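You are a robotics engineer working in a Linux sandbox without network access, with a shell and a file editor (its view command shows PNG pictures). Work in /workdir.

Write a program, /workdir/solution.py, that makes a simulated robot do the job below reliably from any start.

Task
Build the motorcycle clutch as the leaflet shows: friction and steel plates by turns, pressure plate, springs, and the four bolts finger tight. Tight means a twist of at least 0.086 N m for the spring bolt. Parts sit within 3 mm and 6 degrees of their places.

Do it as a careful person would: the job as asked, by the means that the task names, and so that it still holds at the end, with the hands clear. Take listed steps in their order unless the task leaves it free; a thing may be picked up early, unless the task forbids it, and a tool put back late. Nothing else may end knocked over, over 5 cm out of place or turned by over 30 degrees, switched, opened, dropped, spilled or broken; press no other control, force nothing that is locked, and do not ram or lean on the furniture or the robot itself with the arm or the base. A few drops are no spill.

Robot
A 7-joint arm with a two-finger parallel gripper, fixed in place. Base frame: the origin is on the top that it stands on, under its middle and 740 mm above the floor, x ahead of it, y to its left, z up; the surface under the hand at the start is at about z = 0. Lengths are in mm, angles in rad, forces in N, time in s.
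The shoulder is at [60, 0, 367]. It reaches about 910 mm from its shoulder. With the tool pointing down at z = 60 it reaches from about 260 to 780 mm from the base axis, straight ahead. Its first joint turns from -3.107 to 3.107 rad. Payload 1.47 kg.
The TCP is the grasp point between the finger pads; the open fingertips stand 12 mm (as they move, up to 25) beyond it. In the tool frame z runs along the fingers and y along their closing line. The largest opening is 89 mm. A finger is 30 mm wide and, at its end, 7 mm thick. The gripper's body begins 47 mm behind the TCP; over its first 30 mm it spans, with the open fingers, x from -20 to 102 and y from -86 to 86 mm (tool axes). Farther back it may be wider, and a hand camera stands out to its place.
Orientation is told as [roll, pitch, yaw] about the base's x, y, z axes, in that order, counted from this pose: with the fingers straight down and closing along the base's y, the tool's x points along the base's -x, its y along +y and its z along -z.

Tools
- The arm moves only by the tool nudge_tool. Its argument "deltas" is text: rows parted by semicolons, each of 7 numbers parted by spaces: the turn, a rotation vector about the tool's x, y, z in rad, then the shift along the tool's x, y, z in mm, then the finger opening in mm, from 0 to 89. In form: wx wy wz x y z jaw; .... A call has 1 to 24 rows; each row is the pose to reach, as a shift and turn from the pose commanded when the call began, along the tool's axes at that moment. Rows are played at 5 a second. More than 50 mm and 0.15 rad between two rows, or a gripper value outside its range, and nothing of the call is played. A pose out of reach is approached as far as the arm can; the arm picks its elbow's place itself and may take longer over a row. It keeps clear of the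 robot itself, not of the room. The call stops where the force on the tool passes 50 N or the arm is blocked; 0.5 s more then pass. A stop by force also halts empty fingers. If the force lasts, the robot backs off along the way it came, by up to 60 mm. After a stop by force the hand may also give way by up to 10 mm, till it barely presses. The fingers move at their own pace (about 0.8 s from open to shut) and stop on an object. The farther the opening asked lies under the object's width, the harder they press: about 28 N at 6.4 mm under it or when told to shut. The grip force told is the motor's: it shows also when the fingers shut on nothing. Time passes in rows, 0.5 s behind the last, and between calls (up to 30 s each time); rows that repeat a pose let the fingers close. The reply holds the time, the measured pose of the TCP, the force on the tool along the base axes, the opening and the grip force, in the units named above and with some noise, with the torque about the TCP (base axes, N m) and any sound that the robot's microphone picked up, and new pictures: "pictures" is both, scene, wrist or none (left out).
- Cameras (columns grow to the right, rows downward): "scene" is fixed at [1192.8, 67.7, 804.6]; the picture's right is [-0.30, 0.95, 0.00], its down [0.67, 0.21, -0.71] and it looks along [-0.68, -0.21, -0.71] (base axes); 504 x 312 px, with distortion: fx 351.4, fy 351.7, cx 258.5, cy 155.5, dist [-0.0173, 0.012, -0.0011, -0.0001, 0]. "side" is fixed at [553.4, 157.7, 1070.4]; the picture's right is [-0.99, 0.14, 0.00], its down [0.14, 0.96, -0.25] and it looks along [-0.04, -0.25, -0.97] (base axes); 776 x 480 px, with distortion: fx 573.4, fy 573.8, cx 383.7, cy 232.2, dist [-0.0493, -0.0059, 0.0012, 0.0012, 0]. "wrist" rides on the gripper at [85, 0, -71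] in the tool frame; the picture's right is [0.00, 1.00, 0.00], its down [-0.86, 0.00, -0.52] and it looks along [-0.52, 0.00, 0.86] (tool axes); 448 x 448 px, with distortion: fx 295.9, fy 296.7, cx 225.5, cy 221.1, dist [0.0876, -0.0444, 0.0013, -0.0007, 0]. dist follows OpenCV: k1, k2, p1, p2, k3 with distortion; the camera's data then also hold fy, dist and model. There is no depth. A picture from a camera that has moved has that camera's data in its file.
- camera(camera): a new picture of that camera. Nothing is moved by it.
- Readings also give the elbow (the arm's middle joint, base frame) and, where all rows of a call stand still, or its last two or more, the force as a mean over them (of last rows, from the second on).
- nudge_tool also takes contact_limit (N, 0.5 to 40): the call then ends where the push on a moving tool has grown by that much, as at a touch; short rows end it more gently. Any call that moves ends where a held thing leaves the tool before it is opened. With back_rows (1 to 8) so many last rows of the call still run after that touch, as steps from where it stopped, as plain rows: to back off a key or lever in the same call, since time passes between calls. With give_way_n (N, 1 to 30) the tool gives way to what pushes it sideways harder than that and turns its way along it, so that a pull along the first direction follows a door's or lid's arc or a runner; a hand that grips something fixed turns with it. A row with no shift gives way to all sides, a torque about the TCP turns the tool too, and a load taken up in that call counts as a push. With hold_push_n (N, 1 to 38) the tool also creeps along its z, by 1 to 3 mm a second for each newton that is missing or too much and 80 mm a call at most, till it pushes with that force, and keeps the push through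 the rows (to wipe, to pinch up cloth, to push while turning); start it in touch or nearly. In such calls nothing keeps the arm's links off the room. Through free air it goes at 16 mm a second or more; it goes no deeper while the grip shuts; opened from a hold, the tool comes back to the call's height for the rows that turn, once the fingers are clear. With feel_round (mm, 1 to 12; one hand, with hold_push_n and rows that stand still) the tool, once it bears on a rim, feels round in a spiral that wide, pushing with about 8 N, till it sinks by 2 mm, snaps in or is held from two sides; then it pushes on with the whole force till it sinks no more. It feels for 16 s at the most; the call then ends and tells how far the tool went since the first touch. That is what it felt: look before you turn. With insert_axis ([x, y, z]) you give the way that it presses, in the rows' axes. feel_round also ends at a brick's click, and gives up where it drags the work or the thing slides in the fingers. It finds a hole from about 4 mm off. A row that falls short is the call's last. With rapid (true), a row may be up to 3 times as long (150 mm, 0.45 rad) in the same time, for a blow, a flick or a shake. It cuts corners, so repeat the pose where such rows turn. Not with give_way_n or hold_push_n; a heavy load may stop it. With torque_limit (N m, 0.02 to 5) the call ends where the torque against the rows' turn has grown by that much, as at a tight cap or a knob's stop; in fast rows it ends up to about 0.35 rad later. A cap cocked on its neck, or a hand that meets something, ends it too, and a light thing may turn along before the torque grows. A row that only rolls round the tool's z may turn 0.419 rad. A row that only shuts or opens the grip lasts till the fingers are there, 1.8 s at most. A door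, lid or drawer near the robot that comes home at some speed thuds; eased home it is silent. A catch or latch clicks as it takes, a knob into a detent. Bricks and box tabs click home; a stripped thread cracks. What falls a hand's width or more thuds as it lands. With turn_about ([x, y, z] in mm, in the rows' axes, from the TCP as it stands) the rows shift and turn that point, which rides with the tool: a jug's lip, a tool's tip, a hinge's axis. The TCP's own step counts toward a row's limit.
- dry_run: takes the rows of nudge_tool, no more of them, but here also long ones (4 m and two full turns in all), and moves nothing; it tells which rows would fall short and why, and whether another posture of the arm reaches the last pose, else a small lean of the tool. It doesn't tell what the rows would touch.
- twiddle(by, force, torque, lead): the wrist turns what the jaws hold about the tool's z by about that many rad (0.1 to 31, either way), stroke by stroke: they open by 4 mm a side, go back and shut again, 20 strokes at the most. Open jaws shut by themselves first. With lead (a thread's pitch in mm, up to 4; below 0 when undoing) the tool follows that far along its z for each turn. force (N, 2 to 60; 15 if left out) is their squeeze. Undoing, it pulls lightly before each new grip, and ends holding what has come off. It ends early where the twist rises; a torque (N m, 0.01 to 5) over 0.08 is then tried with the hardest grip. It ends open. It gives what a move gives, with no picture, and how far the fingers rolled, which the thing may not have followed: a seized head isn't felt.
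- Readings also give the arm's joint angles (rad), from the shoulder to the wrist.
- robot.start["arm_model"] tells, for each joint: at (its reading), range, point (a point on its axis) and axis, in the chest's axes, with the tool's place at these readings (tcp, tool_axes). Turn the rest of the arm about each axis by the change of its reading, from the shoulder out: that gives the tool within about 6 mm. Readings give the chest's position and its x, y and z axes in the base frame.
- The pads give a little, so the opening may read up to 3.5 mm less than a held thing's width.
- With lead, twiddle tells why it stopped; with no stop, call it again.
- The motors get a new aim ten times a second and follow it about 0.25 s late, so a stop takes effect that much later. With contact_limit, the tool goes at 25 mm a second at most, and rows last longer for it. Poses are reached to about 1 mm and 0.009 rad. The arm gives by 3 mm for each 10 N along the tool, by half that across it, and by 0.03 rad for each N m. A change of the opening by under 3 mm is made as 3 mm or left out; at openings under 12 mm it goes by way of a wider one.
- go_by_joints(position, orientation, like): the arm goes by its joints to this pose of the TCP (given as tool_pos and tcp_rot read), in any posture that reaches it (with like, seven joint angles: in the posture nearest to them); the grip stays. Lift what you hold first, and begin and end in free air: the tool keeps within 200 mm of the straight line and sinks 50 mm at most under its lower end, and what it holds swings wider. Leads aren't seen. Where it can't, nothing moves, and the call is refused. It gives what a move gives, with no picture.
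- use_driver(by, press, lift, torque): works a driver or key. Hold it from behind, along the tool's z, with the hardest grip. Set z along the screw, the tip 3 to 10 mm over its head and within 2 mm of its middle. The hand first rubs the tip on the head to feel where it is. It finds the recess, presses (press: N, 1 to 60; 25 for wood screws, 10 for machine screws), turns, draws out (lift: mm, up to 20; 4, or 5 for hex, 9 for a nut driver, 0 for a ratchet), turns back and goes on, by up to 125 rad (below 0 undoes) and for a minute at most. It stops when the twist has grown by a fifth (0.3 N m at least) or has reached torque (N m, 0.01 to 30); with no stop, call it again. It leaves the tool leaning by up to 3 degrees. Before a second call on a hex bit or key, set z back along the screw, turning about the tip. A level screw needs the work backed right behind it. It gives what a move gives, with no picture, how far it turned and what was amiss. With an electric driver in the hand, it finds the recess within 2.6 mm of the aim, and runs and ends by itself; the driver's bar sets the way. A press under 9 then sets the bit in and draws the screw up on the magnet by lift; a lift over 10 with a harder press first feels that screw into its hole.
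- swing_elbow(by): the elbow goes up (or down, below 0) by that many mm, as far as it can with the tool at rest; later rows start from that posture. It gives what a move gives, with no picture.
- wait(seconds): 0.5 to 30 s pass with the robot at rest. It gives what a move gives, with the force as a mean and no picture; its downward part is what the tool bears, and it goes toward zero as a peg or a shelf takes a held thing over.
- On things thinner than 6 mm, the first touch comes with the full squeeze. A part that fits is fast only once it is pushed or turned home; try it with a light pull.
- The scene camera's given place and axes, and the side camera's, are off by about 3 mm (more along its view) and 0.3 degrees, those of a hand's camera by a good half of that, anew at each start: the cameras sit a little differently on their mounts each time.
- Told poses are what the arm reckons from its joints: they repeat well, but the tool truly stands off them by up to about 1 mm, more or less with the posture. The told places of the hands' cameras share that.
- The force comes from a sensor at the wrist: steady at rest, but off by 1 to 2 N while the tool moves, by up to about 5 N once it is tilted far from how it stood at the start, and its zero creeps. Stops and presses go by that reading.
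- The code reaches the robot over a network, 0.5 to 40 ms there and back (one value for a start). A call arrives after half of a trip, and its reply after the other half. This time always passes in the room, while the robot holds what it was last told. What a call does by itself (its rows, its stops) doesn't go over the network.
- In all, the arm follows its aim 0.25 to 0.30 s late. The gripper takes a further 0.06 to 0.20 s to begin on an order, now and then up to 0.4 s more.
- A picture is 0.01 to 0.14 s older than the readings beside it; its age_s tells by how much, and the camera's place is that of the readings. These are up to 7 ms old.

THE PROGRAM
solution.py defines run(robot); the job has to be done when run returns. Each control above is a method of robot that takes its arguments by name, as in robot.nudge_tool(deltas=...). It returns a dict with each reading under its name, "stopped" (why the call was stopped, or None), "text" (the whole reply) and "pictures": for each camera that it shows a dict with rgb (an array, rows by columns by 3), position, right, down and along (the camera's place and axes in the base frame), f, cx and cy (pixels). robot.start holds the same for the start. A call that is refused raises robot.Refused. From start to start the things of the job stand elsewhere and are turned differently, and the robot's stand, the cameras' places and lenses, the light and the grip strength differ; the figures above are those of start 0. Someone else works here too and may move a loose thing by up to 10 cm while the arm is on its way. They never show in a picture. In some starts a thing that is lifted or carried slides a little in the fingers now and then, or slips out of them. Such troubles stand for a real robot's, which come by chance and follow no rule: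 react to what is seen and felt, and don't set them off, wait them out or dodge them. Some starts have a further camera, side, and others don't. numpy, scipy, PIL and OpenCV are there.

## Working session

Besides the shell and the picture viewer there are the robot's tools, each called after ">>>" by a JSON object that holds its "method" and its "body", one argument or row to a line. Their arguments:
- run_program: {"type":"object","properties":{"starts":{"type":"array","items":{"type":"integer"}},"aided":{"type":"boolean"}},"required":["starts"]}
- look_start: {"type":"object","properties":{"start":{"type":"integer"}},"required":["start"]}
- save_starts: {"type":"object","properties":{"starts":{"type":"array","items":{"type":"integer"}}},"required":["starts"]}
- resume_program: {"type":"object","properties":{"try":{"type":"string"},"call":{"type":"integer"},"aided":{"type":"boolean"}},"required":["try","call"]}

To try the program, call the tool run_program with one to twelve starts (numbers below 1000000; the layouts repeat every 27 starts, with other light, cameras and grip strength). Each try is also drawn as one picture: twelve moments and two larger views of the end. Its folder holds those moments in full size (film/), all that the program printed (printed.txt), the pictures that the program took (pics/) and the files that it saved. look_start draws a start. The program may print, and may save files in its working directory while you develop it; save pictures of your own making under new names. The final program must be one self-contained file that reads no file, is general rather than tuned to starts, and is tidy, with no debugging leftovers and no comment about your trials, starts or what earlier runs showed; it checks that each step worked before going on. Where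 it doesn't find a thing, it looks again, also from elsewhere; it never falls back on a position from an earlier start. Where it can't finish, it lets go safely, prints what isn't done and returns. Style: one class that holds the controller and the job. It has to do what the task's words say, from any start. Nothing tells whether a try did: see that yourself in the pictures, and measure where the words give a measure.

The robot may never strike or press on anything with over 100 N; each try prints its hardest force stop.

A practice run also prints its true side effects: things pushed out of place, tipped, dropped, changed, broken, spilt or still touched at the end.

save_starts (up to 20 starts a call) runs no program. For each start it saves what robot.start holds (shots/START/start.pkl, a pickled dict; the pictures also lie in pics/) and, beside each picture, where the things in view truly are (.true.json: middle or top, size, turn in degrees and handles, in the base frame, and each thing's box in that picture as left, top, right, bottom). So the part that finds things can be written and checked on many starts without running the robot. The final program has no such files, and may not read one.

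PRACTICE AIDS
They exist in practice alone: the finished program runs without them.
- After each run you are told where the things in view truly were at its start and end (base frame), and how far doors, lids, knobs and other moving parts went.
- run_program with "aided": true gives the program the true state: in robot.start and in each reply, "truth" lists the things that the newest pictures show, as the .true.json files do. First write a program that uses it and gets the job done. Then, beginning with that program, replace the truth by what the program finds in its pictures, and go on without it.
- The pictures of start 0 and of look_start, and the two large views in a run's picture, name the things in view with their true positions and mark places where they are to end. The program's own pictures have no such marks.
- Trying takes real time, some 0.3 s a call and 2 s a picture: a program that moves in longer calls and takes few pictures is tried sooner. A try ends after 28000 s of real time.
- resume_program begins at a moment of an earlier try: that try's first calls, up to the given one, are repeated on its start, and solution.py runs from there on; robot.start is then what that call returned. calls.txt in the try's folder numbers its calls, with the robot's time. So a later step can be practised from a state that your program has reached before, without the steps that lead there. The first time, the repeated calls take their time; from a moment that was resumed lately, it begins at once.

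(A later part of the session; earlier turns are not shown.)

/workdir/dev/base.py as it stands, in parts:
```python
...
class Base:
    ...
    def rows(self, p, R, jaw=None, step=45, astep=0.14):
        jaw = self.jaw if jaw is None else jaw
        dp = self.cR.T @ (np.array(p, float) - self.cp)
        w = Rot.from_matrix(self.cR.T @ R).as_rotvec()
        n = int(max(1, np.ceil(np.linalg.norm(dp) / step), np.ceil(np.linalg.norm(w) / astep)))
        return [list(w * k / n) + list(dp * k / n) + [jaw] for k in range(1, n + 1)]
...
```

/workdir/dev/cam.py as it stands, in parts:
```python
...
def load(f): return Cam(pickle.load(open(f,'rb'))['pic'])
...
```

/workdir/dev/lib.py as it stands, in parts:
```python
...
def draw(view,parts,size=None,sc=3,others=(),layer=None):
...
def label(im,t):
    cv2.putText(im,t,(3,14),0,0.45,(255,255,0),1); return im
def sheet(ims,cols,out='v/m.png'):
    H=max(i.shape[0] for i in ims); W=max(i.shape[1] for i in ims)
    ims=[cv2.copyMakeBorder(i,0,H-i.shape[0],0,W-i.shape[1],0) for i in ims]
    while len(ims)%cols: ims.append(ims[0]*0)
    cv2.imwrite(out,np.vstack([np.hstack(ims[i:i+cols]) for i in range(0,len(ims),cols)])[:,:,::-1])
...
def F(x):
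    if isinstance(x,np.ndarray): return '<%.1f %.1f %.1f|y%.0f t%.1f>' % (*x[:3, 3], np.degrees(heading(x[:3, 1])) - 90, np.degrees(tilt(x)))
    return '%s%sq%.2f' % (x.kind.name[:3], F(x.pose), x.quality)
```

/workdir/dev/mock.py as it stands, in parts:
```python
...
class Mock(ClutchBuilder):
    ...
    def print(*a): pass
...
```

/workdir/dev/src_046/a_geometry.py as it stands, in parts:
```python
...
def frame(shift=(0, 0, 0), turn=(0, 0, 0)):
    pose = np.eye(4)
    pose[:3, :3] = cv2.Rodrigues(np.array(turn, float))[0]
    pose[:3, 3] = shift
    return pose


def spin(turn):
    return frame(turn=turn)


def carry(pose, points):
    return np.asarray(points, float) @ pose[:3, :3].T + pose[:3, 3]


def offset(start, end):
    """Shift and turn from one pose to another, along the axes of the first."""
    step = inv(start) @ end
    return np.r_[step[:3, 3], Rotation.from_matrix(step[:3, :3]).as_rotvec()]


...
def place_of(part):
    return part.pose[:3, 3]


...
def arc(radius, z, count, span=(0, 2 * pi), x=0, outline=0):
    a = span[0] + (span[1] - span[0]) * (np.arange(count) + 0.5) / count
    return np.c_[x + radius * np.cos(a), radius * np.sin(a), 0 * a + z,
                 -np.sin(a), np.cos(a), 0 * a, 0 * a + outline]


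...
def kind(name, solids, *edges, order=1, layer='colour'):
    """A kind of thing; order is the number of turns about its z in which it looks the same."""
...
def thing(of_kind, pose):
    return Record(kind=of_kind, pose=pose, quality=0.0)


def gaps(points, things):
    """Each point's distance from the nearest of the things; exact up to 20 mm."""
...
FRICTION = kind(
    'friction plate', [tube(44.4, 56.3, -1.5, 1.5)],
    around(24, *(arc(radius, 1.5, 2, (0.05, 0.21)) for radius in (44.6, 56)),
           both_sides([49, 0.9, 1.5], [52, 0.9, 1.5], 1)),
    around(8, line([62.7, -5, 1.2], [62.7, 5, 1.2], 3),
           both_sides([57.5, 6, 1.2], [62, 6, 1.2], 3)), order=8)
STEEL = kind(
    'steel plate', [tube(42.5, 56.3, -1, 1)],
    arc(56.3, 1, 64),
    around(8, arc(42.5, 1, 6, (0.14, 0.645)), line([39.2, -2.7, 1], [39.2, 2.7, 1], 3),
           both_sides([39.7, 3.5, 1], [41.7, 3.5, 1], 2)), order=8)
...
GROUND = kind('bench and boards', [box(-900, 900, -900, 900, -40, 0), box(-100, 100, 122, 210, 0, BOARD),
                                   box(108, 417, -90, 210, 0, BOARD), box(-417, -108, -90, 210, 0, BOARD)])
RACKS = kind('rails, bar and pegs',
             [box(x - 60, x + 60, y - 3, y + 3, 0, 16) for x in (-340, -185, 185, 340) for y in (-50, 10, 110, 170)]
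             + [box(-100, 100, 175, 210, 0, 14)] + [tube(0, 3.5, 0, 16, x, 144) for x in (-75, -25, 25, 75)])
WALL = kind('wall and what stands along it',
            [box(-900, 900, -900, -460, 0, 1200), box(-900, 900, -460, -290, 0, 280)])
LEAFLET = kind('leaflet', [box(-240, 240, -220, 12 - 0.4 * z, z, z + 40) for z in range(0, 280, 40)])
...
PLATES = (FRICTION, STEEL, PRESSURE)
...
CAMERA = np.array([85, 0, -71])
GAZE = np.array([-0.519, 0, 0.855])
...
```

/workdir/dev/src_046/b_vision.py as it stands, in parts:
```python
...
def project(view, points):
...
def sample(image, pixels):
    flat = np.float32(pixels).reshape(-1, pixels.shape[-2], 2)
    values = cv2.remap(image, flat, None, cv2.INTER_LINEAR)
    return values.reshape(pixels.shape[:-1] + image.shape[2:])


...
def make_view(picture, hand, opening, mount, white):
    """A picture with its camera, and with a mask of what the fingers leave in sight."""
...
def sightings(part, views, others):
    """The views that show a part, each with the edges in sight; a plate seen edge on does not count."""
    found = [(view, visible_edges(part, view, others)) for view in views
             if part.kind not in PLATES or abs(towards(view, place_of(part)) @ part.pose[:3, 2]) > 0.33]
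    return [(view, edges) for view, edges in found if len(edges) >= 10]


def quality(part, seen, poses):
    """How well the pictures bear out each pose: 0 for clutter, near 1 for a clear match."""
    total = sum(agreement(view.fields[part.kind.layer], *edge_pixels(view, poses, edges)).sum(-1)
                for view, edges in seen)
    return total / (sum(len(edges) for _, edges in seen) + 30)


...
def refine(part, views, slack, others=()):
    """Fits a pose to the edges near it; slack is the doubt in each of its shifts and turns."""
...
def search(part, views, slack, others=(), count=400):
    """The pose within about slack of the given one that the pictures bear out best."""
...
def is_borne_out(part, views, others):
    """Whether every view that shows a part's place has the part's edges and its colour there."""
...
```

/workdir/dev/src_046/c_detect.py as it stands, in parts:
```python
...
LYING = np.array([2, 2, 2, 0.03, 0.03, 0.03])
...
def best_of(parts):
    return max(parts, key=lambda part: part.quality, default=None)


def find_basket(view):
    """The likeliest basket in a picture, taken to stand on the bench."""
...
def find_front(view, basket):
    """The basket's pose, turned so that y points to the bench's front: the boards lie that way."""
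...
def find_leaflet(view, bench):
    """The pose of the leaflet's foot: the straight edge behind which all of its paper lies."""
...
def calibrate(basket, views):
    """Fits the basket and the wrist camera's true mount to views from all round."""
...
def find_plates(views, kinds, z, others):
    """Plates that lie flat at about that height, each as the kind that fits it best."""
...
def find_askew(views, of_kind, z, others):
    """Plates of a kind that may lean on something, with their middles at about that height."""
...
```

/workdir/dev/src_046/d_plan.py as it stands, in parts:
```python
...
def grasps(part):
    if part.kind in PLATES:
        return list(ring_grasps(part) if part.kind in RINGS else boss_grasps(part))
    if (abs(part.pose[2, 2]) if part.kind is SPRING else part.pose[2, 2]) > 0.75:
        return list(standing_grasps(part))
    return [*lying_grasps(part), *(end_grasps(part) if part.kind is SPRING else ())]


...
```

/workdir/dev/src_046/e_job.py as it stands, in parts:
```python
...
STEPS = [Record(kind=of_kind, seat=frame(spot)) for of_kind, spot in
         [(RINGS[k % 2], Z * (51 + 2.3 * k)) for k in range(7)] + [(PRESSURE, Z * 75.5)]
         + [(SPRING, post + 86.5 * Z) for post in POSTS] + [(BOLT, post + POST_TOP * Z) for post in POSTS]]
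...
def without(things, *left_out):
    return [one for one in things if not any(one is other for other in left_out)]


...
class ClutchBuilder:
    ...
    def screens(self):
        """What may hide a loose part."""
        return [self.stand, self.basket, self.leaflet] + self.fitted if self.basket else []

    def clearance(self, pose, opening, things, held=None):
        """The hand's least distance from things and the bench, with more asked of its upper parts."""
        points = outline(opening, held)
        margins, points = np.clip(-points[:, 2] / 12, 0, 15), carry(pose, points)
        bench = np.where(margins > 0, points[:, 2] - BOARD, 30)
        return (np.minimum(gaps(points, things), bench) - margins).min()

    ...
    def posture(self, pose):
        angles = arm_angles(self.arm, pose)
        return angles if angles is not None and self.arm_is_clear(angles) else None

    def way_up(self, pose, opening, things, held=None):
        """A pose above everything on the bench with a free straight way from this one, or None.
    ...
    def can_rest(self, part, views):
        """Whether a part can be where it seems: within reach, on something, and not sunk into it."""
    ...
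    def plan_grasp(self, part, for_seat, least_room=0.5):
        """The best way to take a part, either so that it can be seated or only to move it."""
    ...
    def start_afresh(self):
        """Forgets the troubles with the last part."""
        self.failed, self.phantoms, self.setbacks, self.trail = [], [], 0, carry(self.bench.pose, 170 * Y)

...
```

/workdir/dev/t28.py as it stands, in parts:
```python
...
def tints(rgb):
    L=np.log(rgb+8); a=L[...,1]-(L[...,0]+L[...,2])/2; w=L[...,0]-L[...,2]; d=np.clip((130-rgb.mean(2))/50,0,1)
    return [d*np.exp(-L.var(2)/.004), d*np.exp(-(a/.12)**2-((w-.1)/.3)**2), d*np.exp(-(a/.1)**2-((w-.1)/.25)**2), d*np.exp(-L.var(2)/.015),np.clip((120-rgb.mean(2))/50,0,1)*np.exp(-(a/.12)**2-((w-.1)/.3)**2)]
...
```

View /workdir/v/m.png

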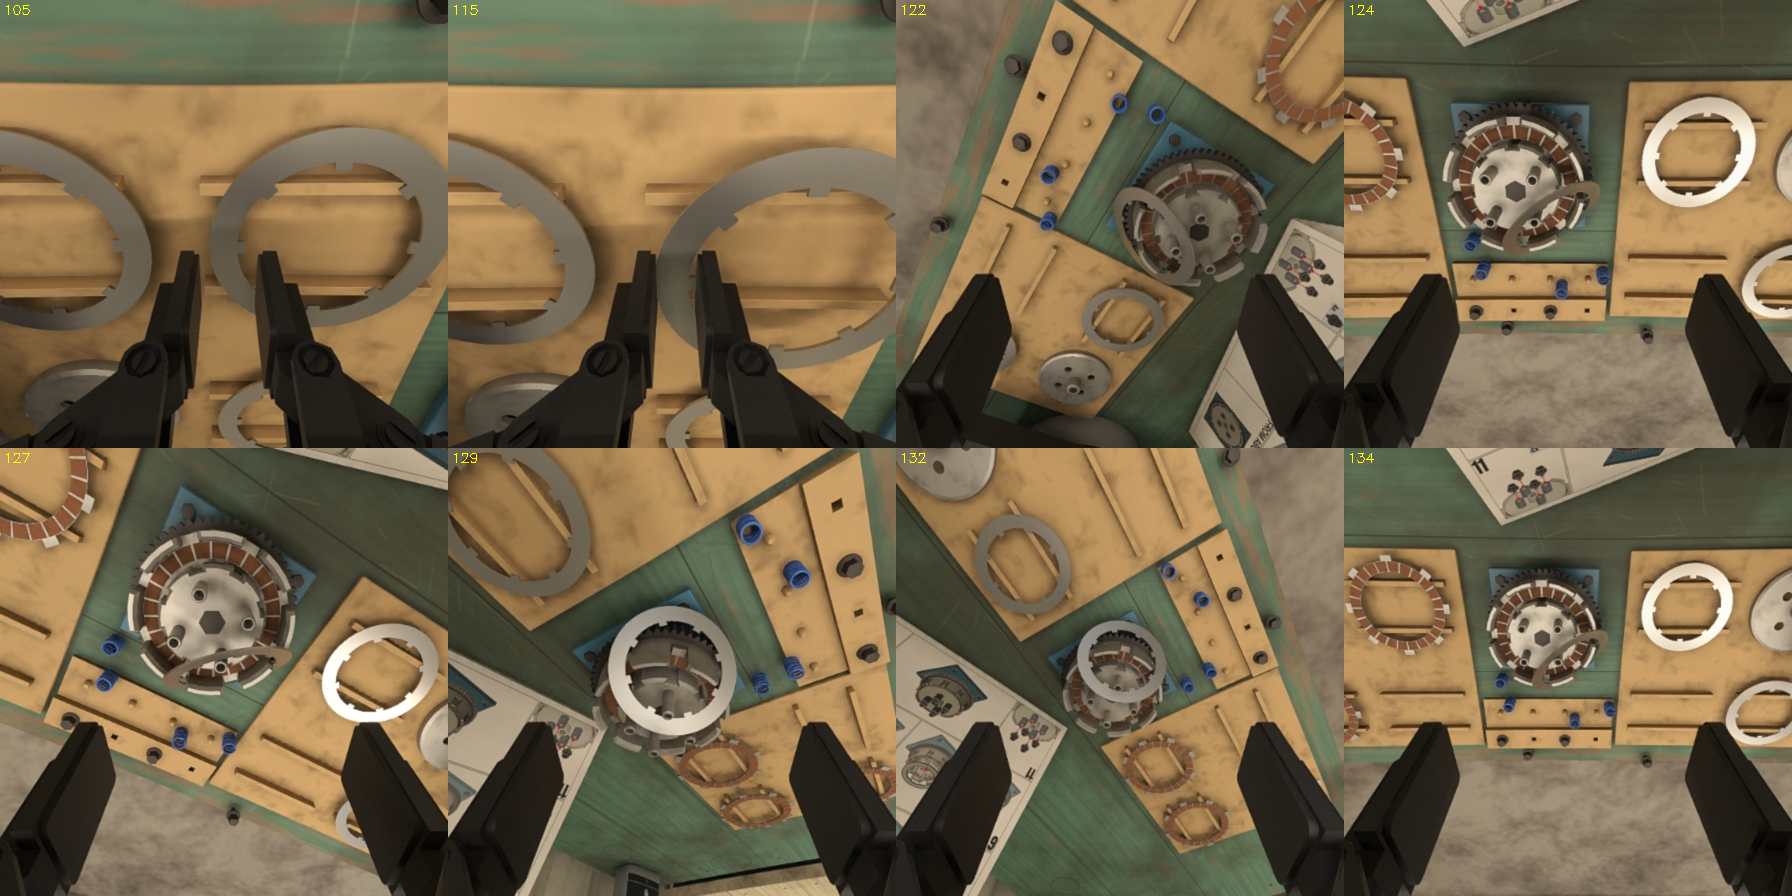

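```bash
cd /workdir; cat > dev/rep.py <<'E'
import sys; sys.argv=sys.argv[:1]
exec(open('/workdir/dev/lib.py').read())
START=pickle.load(open('/workdir/shots/1/start.pkl','rb'))
class Rb:
    start=START
    class Refused(Exception): pass
def pic_view(run,n,white=np.ones(3),jaw=89,mount=np.zeros(6)):
    d=json.load(open(f'/workdir/runs/{run}/pics/{n:03d}_wrist.json')); d['rgb']=cv2.imread(f'/workdir/runs/{run}/pics/{n:03d}_wrist.png')[:,:,::-1].copy()
    cam=frame(d['position']); cam[:3,:3]=np.c_[d['right'],d['down'],d['along']]
    rel=frame(CAMERA); rel[:3,:3]=np.c_[Y,np.cross(GAZE,Y),GAZE]
    hand=cam@inv(rel); u,_,w=np.linalg.svd(hand[:3,:3]); hand[:3,:3]=u@w
    v=make_view(d,hand,jaw,mount,white); v.n=n; return v
def builder(run,ns=(8,26,29,33,36,39,41)):
    s=ClutchBuilder(Rb()); v=pic_view(run,7); basket=find_basket(v)
    hub=np.median(sample(v.rgb,project(v,carry(basket.pose,arc(16,70,24)[:,:3]))),0); s.white=hub/hub[1]
    views=[pic_view(run,n,s.white) for n in ns]
    s.basket,s.bench=basket,thing(GROUND,find_front(views[0],basket))
    basket,s.mount=calibrate(s.basket,views)
    s.bench.pose=basket.pose@spin(Z*offset(s.basket.pose,s.bench.pose)[5]); s.basket.pose=basket.pose
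    s.leaflet=thing(LEAFLET,s.bench.pose@frame(-120*Y))
    for n in (11,13,15):
        try: p=find_leaflet(pic_view(run,n,s.white),s.bench)
        except Exception: continue
        if p is not None: s.leaflet.pose=p; break
    s.racks=thing(RACKS,s.bench.pose); s.fixed=[s.stand,s.basket,s.leaflet,thing(WALL,s.bench.pose),s.racks]; s.ready=True; s.start_afresh()
    s.pv=lambda n,jaw=89: pic_view(run,n,s.white,jaw,s.mount)
    return s
E
cat > dev/t71.py <<'E'
exec(open('/workdir/dev/rep.py').read())
s=builder('046_start178'); print(F(s.basket),F(s.leaflet),s.mount)
s.fitted=[thing(FRICTION,s.basket.pose@STEPS[0].seat)]; s.todo=s.todo[1:]
V=[s.pv(122),s.pv(124)]
ps=find_askew(V,STEEL,85,s.screens())+find_askew(V,STEEL,35,s.screens()); 
for p in ps: print(F(p),s.can_rest(p,V),is_borne_out(p,V,s.screens()))
p=best_of(ps); V=[s.pv(127),s.pv(129)]
p=refine(search(p,V,[8,8,6,.1,.1,.15],s.screens()),V,LYING,s.screens()); print(F(p))
pickle.dump(p.pose,open('dev/p178.pkl','wb'))
sheet([draw(v,[p],200,3,s.screens()) for v in V],2)
s.loose=[p]
for fs,lr in ((True,.5),(False,.5),(False,-2)):
    o=s.plan_grasp(p,fs,lr); print(o and (F(o.pose),o.total))
things=without(s.things(),p); rows=[]
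for o in grasps(p):
    room=min(s.clearance(o.pose@frame(-Z*out),o.opening,things) for out in (0,12,30,60))
    if room>-2:
        held=thing(p.kind,inv(o.pose)@p.pose); before=o.pose@frame(-Z*60)
        rows.append((round(o.cost,1),round(room,1),F(o.pose),s.posture(o.pose) is not None,s.posture(before) is not None,s.way_up(before,o.opening,things) is not None,s.way_up(frame(Z*16)@o.pose,o.width,things,held) is not None))
print(len(rows))
for r in sorted(rows)[:25]: print(r)
E
timeout 570 python3 dev/t71.py
```

```text
bas<510.1 116.8 0.0|y-0 t0.0>q0.58 lea<364.8 -59.3 0.0|y18 t0.0>q0.00 [-1.08 -0.85  0.61 -0.01  0.    0.  ]
ste<510.7 118.2 61.6|y-180 t9.3>q0.33 True False
ste<476.4 150.8 60.1|y-208 t50.3>q0.44 True True
ste<528.7 121.2 62.0|y-184 t37.0>q0.26 False True
ste<378.2 119.4 72.8|y4 t16.6>q0.18 False False
ste<532.1 265.2 115.2|y-78 t63.1>q0.12 False False
ste<510.2 116.6 62.3|y-224 t10.2>q0.33 True False
ste<524.3 113.8 57.7|y-198 t41.3>q0.18 False False
ste<339.6 82.2 62.3|y-264 t29.7>q0.18 False False
ste<362.7 69.3 89.7|y-240 t40.9>q0.14 False False
ste<489.5 124.5 92.6|y-222 t36.3>q0.16 True False
ste<327.7 97.3 16.5|y-182 t0.6>q0.57 True True
ste<539.8 131.5 23.6|y-138 t52.4>q0.19 False False
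ste<466.6 140.8 41.6|y-237 t48.7>q0.23 False False
ste<539.5 93.6 51.3|y-211 t66.6>q0.21 False True
ste<509.5 114.0 52.5|y46 t19.9>q0.26 False False
ste<329.2 100.0 16.0|y-267 t8.9>q0.40 True True
ste<510.3 91.9 22.9|y49 t45.0>q0.25 False False
ste<538.5 88.9 23.1|y-228 t66.1>q0.26 False False
ste<522.7 137.2 34.4|y-183 t38.3>q0.13 False True
ste<527.5 148.4 27.5|y-165 t74.4>q0.17 False True
ste<327.4 97.3 17.0|y-181 t0.6>q0.63
('<375.2 96.3 37.9|y-91 t0.6>', np.float64(4.516144251960253))
('<375.2 96.3 37.9|y-91 t0.6>', np.float64(1.2489899216689428))
('<375.2 96.3 37.9|y-91 t0.6>', np.float64(1.2489899216689428))
420
(np.float64(0.0), np.float64(-1.9), '<360.4 62.9 38.3|y-136 t0.6>', True, True, True, True)
(np.float64(0.0), np.float64(-1.9), '<360.4 62.9 38.3|y44 t0.6>', True, True, True, True)
(np.float64(0.0), np.float64(-1.8), '<294.7 132.1 37.9|y-136 t0.6>', True, True, True, True)
(np.float64(0.0), np.float64(-1.8), '<294.7 132.1 37.9|y44 t0.6>', True, True, True, True)
(np.float64(0.0), np.float64(5.0), '<279.8 98.7 38.3|y-91 t0.6>', True, True, True, True)
(np.float64(0.0), np.float64(5.0), '<279.8 98.7 38.3|y89 t0.6>', True, True, True, True)
(np.float64(0.0), np.float64(5.0), '<375.2 96.3 37.9|y-91 t0.6>', True, True, True, True)
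(np.float64(0.0), np.float64(5.0), '<375.2 96.3 37.9|y89 t0.6>', True, True, True, True)
(np.float64(1.5), np.float64(-2.0), '<295.4 131.3 37.5|y-136 t2.7>', True, True, True, True)
(np.float64(1.5), np.float64(-2.0), '<295.4 131.3 37.5|y44 t2.7>', True, True, True, True)
(np.float64(1.5), np.float64(-1.9), '<294.0 132.8 37.5|y-136 t3.1>', True, True, True, True)
(np.float64(1.5), np.float64(-1.9), '<294.0 132.8 37.5|y44 t3.1>', True, False, False, False)
(np.float64(1.5), np.float64(-1.8), '<361.1 62.2 37.8|y-136 t2.7>', True, True, True, True)
(np.float64(1.5), np.float64(-1.8), '<361.1 62.2 37.8|y44 t2.7>', True, True, True, True)
(np.float64(1.5), np.float64(5.0), '<278.8 98.7 37.8|y-91 t2.7>', True, False, True, True)
(np.float64(1.5), np.float64(5.0), '<278.8 98.7 37.8|y89 t2.7>', True, False, True, True)
(np.float64(1.5), np.float64(5.0), '<280.9 98.7 37.8|y-91 t3.1>', True, True, True, True)
(np.float64(1.5), np.float64(5.0), '<280.9 98.7 37.8|y89 t3.1>', True, True, True, True)
(np.float64(1.5), np.float64(5.0), '<374.2 96.3 37.5|y-91 t2.7>', True, True, True, True)
(np.float64(1.5), np.float64(5.0), '<374.2 96.3 37.5|y89 t2.7>', True, True, True, True)
(np.float64(1.5), np.float64(5.0), '<376.2 96.3 37.4|y-91 t3.1>', True, True, True, True)
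(np.float64(1.5), np.float64(5.0), '<376.2 96.3 37.4|y89 t3.1>', True, True, True, True)
(np.float64(2.4), np.float64(-2.0), '<293.8 131.2 37.3|y-136 t2.9>', True, True, True, True)
(np.float64(2.4), np.float64(-2.0), '<293.8 131.2 37.3|y44 t2.9>', True, True, True, True)
(np.float64(2.4), np.float64(-1.9), '<295.6 132.9 37.3|y-136 t4.0>', True, True, True, True)
```

View /workdir/v/m.png

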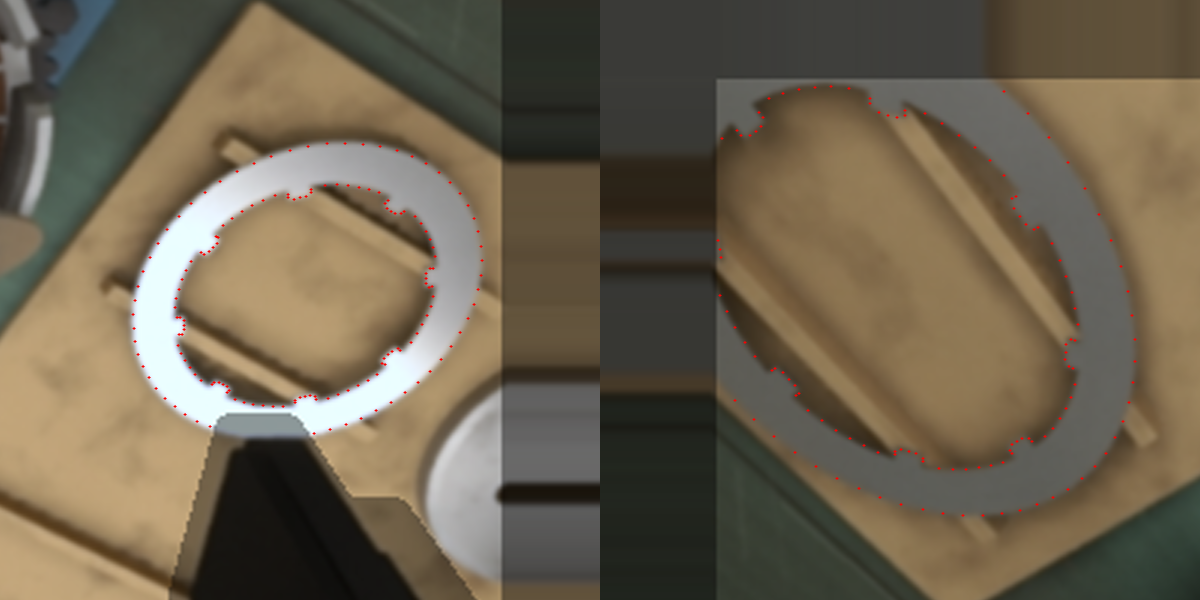

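```bash
cd /workdir; sed -i 's/^for p in ps: print.*$//; s/^p=best_of(ps);/p=ps[1];/' dev/t71.py; timeout 570 python3 dev/t71.py | sed 's/np.float64//g'
```

```text
bas<510.1 116.8 0.0|y-0 t0.0>q0.58 lea<364.8 -59.3 0.0|y18 t0.0>q0.00 [-1.08 -0.85  0.61 -0.01  0.    0.  ]
ste<475.0 151.4 61.9|y-209 t51.5>q0.65
None
None
None
0
```

View /workdir/v/m.png

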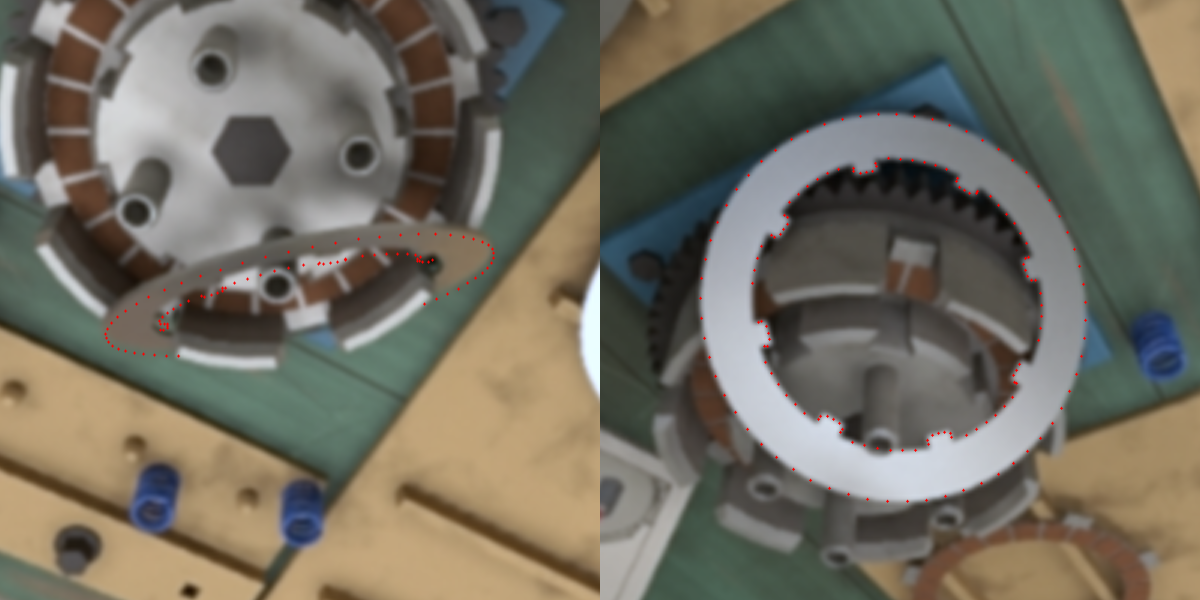

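View /workdir/runs/046_start176/film.png

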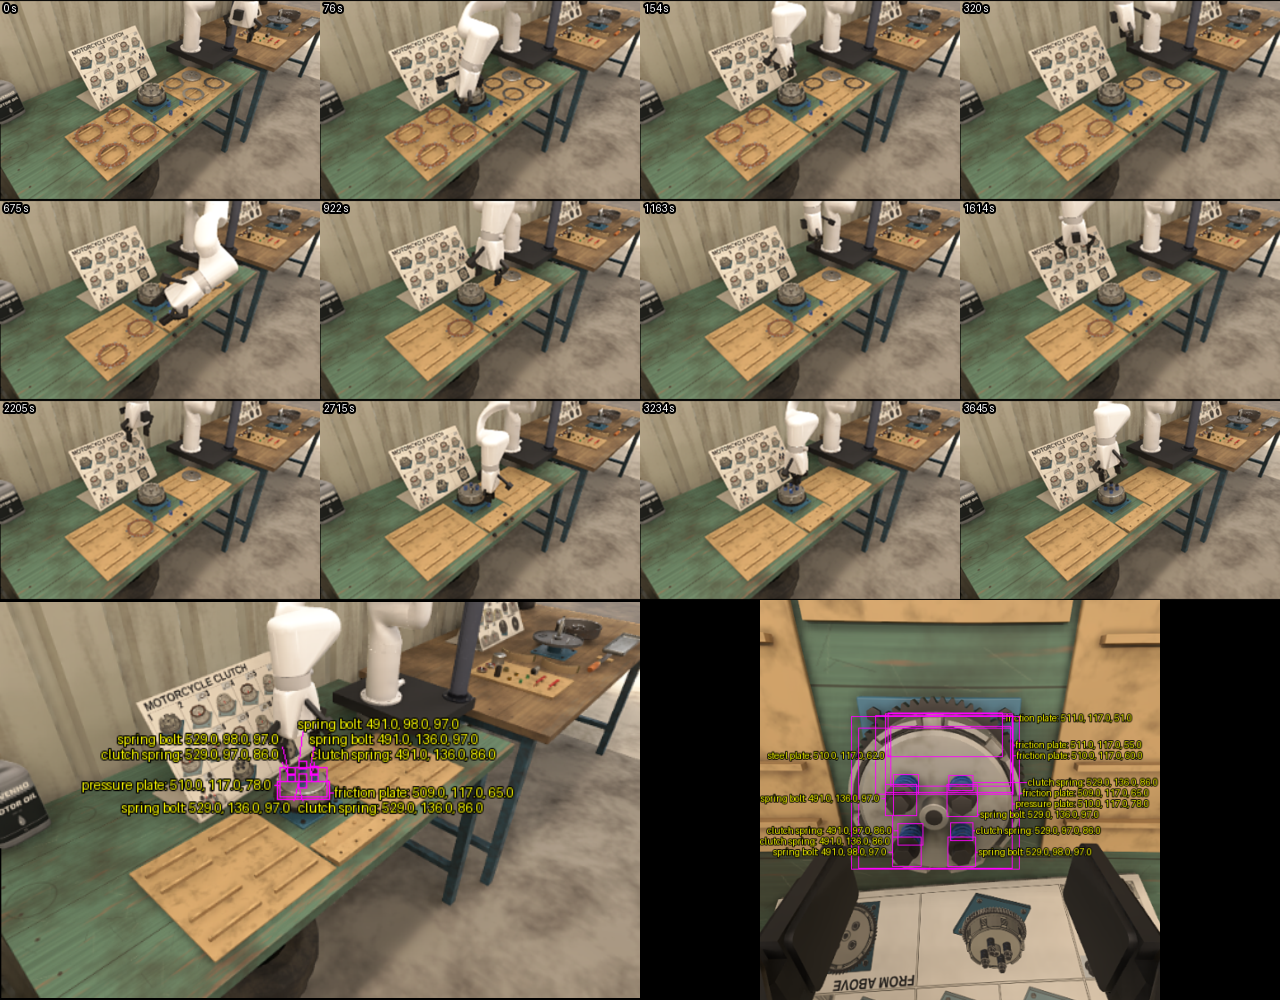

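```bash
cd /workdir; ls runs/046_start176/pics | grep png | sed 's/_wrist.png//' | tr '\n' ' ' | cut -c1-1500; echo; cat dev/t55.py; python3 dev/t55.py | tail -70
```

```text
000_scene.png 000_side.png 000 005 007 008 011 021 025 029 031 034 036 039 042 044 048 051 056 058 064 069 072 085 088 093 095 1000 1002 1007 1012 1014 1017 1022 1028 1030 103 1040 1045 1047 1057 1060 1065 1071 1073 1079 1083 1085 1097 109 1100 1105 1111 1113 1118 111 1122 1124 1132 1136 1160 1163 1168 1174 1176 1181 1185 1187 1195 1199 1222 1225 122 1230 1236 1238 1246 124 1250 1252 1261 1265 1290 1293 1297 129 1303 1305 1310 1314 1316 131 1327 1331 1353 137 144 146 149 152 155 158 161 163 166 168 171 173 176 178 181 183 186 188 191 193 196 198 200 202 205 207 209 211 214 216 219 221 223 225 228 232 234 239 245 247 257 259 264 266 271 276 278 288 290 292 294 296 298 301 303 305 308 310 312 314 317 319 321 323 326 328 330 332 335 338 340 342 345 347 349 351 353 355 358 360 362 364 366 371 373 378 382 384 397 400 404 406 417 422 424 434 436 439 441 443 445 447 449 451 454 456 458 460 462 464 467 469 471 473 475 477 479 483 485 487 489 491 493 496 498 500 502 504 506 508 510 512 515 518 522 524 526 528 530 532 535 537 539 541 543 545 547 549 552 554 556 558 560 562 564 566 569 571 573 575 577 579 581 583 585 587 589 592 596 598 600 602 604 606 608 610 612 614 617 619 621 623 625 627 629 631 633 635 638 640 642 644 646 648 650 652 654 656 658 660 662 666 670 672 674 676 678 680 682 684 686 688 691 693 695 697 699 701 703 705 707 709 711 714 716 718 720 722 724 726 728 730 732 734 736 739 743 745 748 750 752 754 756 758 760 762 764 766 768 770 772 775 777 779 781 783 785 787 789 

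exec(open('/workdir/dev/lib.py').read())
import re
for d in sorted(glob.glob('runs/03[789]_*')+glob.glob('runs/04*')):
    L=open(d+'/log.txt').read().split('\n'); C={int(l.split()[0]):l for l in open(d+'/c.txt')}
    m=re.search(r'ben<(\S+) (\S+) \S+\|y(\S+) ','\n'.join(L))
    if not m: continue
    B=frame([float(m.group(1)),float(m.group(2)),0],Z*np.radians(float(m.group(3))))
    built='clutch is built' in '\n'.join(L)
    for i,l in enumerate(L):
        m=re.search(r'PRINT Setback: the (.*) slipped',l)
        if not m: continue
        n=int(l.split()[0]); c=C[n]; p=np.array(eval(re.search(r'-> (\[.*?\])',c).group(1)))
        k=max(j for j in range(i) if ' pick ' in L[j] or 'plan_grasp' in L[j]); n0=int(L[k].split()[0])
        nxt=[x for x in L[i:] if ' inspect ' in x and m.group(1)[:3]+'<' in x][:1]
        q=nxt and re.search(r'<(\S+) (\S+) ([^|]+)\|y\S+ t([\d.]+)',nxt[0])
        print(d[5:].replace('start',''),m.group(1)[:3],'+%d'%(n-n0),c.split()[3][:5],carry(inv(B),p).round().astype(int),'->',q and (carry(inv(B),np.array(q.groups()[:3],float)).round().astype(int).tolist(),q.group(4)),'' if built else 'FAILED')
038_63 spr +1 nudge [78 91 53] -> ([61, 134, 17], '1.7') 
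038_64 spr +2 nudge [ 80  99 147] -> ([81, 93, 9], '86.2') 
038_65 fri +2 nudge [235 -22 156] -> ([201, 1, 19], '0.3') 
038_65 spr +2 nudge [-54 100 165] -> ([28, 108, 12], '2.1') 
038_66 ste +3 go_by [-26  68 162] -> ([-37, 40, 60], '42.4') 
038_69 fri +8 nudge [  1  51 106] -> ([340, 138, 18], '0.8') FAILED
038_69 fri +4 nudge [  1  67 170] -> ([340, -22, 19], '0.6') FAILED
039_73 spr +3 go_by [  2  56 173] -> ([-9, 163, 21], '56.1') 
039_75 fri +2 nudge [133 140 161] -> ([180, 141, 18], '0.2') FAILED
039_76 ste +2 nudge [-146  140  161] -> ([-225, 143, 14], '6.5') FAILED
039_76 pre +0 nudge [  3   1 141] -> ([-3, 0, 94], '3.6') FAILED
039_77 fri +3 go_by [ -1  51 161] -> ([-4, -3, 75], '0.1') FAILED
039_77 ste +3 go_by [ -4  48 161] -> ([-187, -22, 18], '0.1') FAILED
039_77 fri +1 nudge [236 -21  55] -> ([188, -20, 19], '0.4') FAILED
039_77 fri +3 go_by [ 86  16 162] -> ([131, -24, 14], '10.2') FAILED
039_77 pre +3 go_by [ -2   4 175] -> ([1, 14, 102], '14.4') FAILED
039_83 fri +4 nudge [  0  53 142] -> ([3, 7, 74], '3.1') 
040_109 fri +2 nudge [132 139 160] -> ([177, 124, 19], '0.2') 
040_109 fri +0 nudge [287 -22  55] -> ([340, -23, 20], '0.1') 
040_109 ste +2 nudge [-280  139  163] -> ([-217, 130, 17], '8.8') 
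040_75 bol +3 go_by [-34  57 175] -> ([-37, 109, 9], '56.3') 
040_77 fri +2 nudge [281 139 164] -> ([253, 139, 19], '0.5') 
040_86 fri +2 nudge [132 -18 160] -> ([184, -18, 19], '0.5') FAILED
041_119 bol +2 nudge [142 143 174] -> ([137, 154, 15], '71.9') 
041_92 fri +3 go_by [  2  55 161] -> ([54, 56, 51], '50.3') 
041_92 bol +2 nudge [-26 128 143] -> ([-51, 166, 16], '69.3') 
042_121 fri +2 nudge [279 140 163] -> ([239, 139, 19], '0.4') 
042_122 fri +2 nudge [130 138 157] -> ([178, 137, 19], '0.1') FAILED
042_122 fri +3 go_by [ 70 -43 168] -> ([338, -22, 20], '0.4') FAILED
042_122 fri +0 nudge [280 139  52] -> ([340, 138, 19], '0.8') FAILED
042_123 fri +1 nudge [282 140  51] -> ([341, 140, 18], '0.8') 
042_123 fri +2 nudge [283 139 153] -> ([338, 127, 20], '0.6') 
042_123 fri +2 nudge [297  86 164] -> ([277, 69, 19], '0.3') 
042_125 ste +2 nudge [-139  -21  160] -> ([-213, -26, 19], '0.2') 
042_125 spr +2 nudge [-49 137 172] -> ([-44, 193, 23], '89.6') 
042_125 bol +2 nudge [-26  99 174] -> ([-65, 229, 12], '0.6') 
042_126 ste +3 go_by [-15 -34 162] -> ([-75, 33, 48], '43.8') 
042_126 spr +2 nudge [-53 133 172] -> ([-2, 85, 10], '88.4') 
042_127 bol +25 nudge [-20 -21 138] -> ([26, 190, 13], '1.3') 
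042_86 fri +3 go_by [ 52 -44 167] -> ([192, 78, 15], '6.5') 
042_86 pre +2 nudge [-333   -3  176] -> ([-336, -23, 16], '0.4') 
043_122 fri +3 go_by [149 111 168] -> ([102, 117, 15], '5.2') 
043_122 spr +3 go_by [-21 -21 171] -> ([35, -11, 85], '86.1') 
043_132 ste +3 go_by [-187  151  166] -> [] FAILED
043_133 pre +2 nudge [-261   19  149] -> ([-305, 8, 16], '0.3') 
043_135 fri +0 nudge [134 139  57] -> ([187, 140, 19], '0.2') 
043_135 fri +0 nudge [239 -22  56] -> ([186, -22, 19], '0.7') 
043_139 ste +3 go_by [ -2 -49 160] -> ([-187, -22, 18], '0.3') 
043_139 fri +0 nudge [235 -21  54] -> ([183, -22, 19], '0.5') 
043_140 ste +3 go_by [-43  80 164] -> ([-121, 135, 18], '1.7') 
044_147 fri +3 go_by [123 108 171] -> ([133, 38, 13], '9.5') 
044_147 bol +2 nudge [-92 168 134] -> ([-80, 183, 24], '69.8') 
044_148 fri +1 nudge [130 139  55] -> ([182, 140, 18], '0.4') 
044_148 fri +3 go_by [ 66  10 166] -> ([36, 74, 45], '45.8') 
044_148 fri +2 nudge [280 141 154] -> ([335, 126, 18], '0.5') 
044_148 fri +2 nudge [275 124 160] -> ([244, 139, 19], '0.5') 
044_148 fri +2 nudge [191 142 161] -> ([236, 141, 18], '0.6') 
044_151 spr +3 go_by [ 16  21 171] -> ([-42, 94, 8], '82.0') 
044_153 fri +4 go_by [100 -48 169] -> ([66, -4, 50], '52.3') 
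045_154 fri +3 go_by [164 123 170] -> ([161, 101, 14], '5.9') 
045_158 fri +1 nudge [236 -21  56] -> ([184, -21, 19], '0.7') 
045_158 fri +3 go_by [ -1  51 161] -> ([2, -12, 75], '2.8') 
045_158 fri +3 go_by [  2 -55 161] -> ([9, -4, 76], '0.9') 
045_158 spr +2 nudge [ 29 122 171] -> ([96, 99, 9], '89.2') 
045_158 spr +2 nudge [-63 143 171] -> ([-62, 141, 18], '0.9') 
045_160 ste +2 nudge [-137  -15  157] -> ([-183, -11, 19], '0.6') 
045_160 fri +2 nudge [285 -20 160] -> ([335, -14, 18], '0.1') 
045_162 bol +2 nudge [ 75 105 166] -> ([4, 235, 11], '0.8') 
045_163 ste +2 nudge [-276  141  163] -> ([-211, 83, 13], '5.3') 
045_163 fri +3 go_by [ 98  58 174] -> ([123, 76, 18], '9.6') Traceback (most recent call last):
  File "/workdir/dev/t55.py", line 4, in <module>
    L=open(d+'/log.txt').read().split('\n'); C={int(l.split()[0]):l for l in open(d+'/c.txt')}
      ~~~~^^^^^^^^^^^^^^
FileNotFoundError: [Errno 2] No such file or directory: 'runs/046_start171/log.txt'
```

```bash
cd /workdir; ls dev/src_046; diff <(cat src/*.py) solution.py && echo same; python3 - <<'E'
exec(open('/workdir/dev/lib.py').read())
ims=[]
for n in (137,144,146,149,152,434,436,439,441,443,445,447):
    im=cv2.imread(f'runs/046_start176/pics/{n:03d}_wrist.png')[:,:,::-1].copy(); ims.append(label(cv2.resize(im,(380,380)),str(n)))
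sheet(ims,4)
E
```

```text
a_geometry.py
b_vision.py
c_detect.py
d_plan.py
e_job.py
same
```

View /workdir/v/m.png

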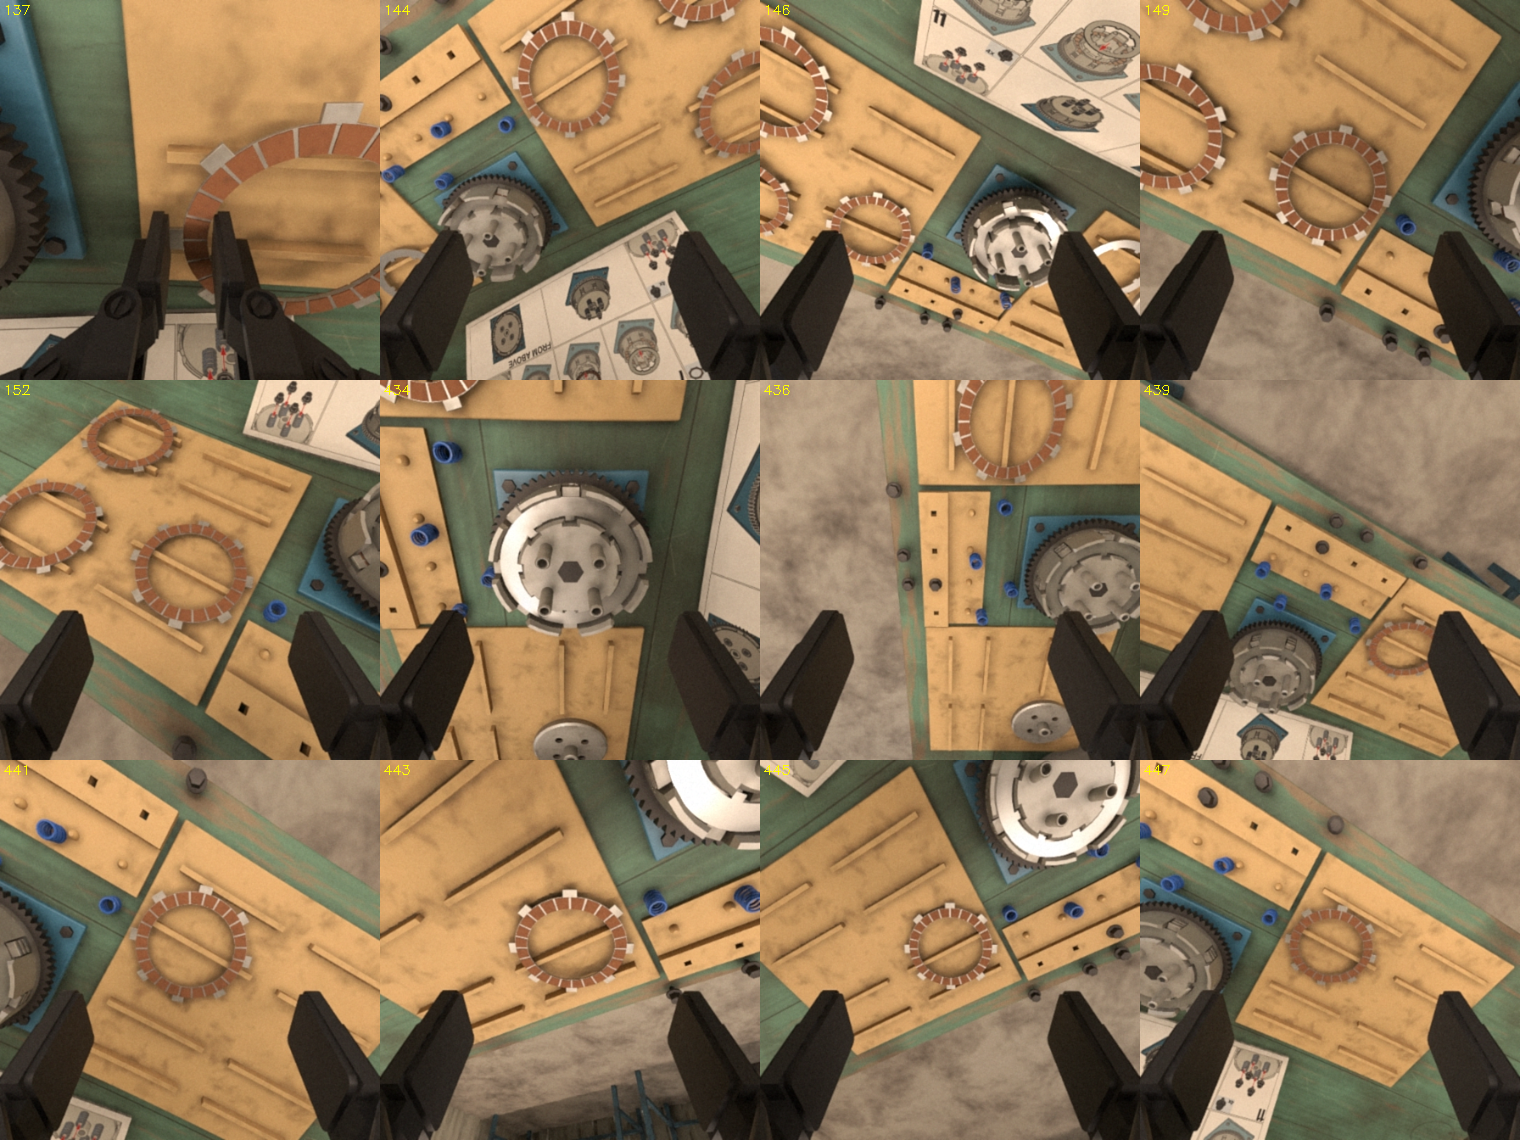

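```bash
cd /workdir; cat > dev/t72.py <<'E'
exec(open('/workdir/dev/rep.py').read())
s=builder('046_start176',(8,21,25,29,31,34,36)); print(F(s.basket),F(s.leaflet),s.mount,s.white)
o=s.screens(); ims=[]
for a,b in (((144,146),(149,152)),((436,439),(441,443)),((439,441),(445,447))):
    V=[s.pv(n) for n in a]
    ps=[p for p in find_plates(V,PLATES,14,o)+find_askew(V,FRICTION,35,o) if norm(place_of(p)-[690,220,14])<45]
    for p in ps: print('  ',F(p),s.can_rest(p,V),is_borne_out(p,V,o))
    p=best_of(ps); V=[s.pv(n) for n in b]
    p=refine(search(p,V,[8,8,6,.1,.1,.15],o),V,LYING,o); print(F(p),s.can_rest(p,V),is_borne_out(p,V,o))
    pts=carry(p.pose,p.kind.edges[:,:3]); print(gaps(pts,[s.bench]).min(),np.mean(gaps(pts,[s.bench])<-3.5),gaps(pts,[s.racks]).min())
    for v,e in sightings(p,V,o):
        q=carry(p.pose,arc(50,0,48)[:,:3]); print(sample(v.tints[p.kind.name],project(v,q)).mean(),quality(p,[(v,e)],p.pose),np.median(sample(v.rgb,project(v,q)),0))
    ims+=[draw(v,[p],170,2.5,o) for v in V]
sheet(ims,3)
E
timeout 570 python3 dev/t72.py
```

```text
bas<509.9 117.6 -0.0|y-0 t0.0>q0.57 lea<518.1 -17.3 -0.0|y6 t0.0>q0.00 [-0.23  0.56  2.73 -0.    0.   -0.  ] [1.12 1.   0.87]
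   fri<682.9 224.6 17.9|y16 t4.1>q0.61 True True
   fri<682.6 223.8 24.6|y-118 t14.3>q0.42 False True
fri<683.0 225.2 18.9|y16 t4.2>q0.66 False True
9.730902155137468 0.0 4.5358477812532065
1.0 0.6421227403243426 [116.15  79.69  58.63]
1.0 0.593593698730472 [129.09  88.97  65.55]
   fri<682.7 224.6 18.1|y16 t3.6>q0.52 True True
fri<682.5 224.8 18.4|y16 t4.1>q0.67 False True
9.26744222429818 0.0 4.068729530169865
1.0 0.6164719967854574 [129.77  89.12  66.31]
1.0 0.6376798181676984 [139.07  96.47  72.21]
   fri<682.5 224.9 18.5|y16 t3.9>q0.54 True True
   fri<682.5 225.0 18.6|y-74 t3.9>q0.54 False True
   fri<686.8 212.8 48.9|y-106 t52.6>q0.15 True True
   fri<673.9 199.9 35.0|y-41 t23.8>q0.08 False False
fri<682.7 224.8 18.1|y-74 t3.9>q0.54 True True
9.211435444462706 0.0 3.7254190555665687
1.0 0.531703843895373 [129.7   91.52  70.32]
1.0 0.47659047126255977 [127.51  90.08  68.02]
```

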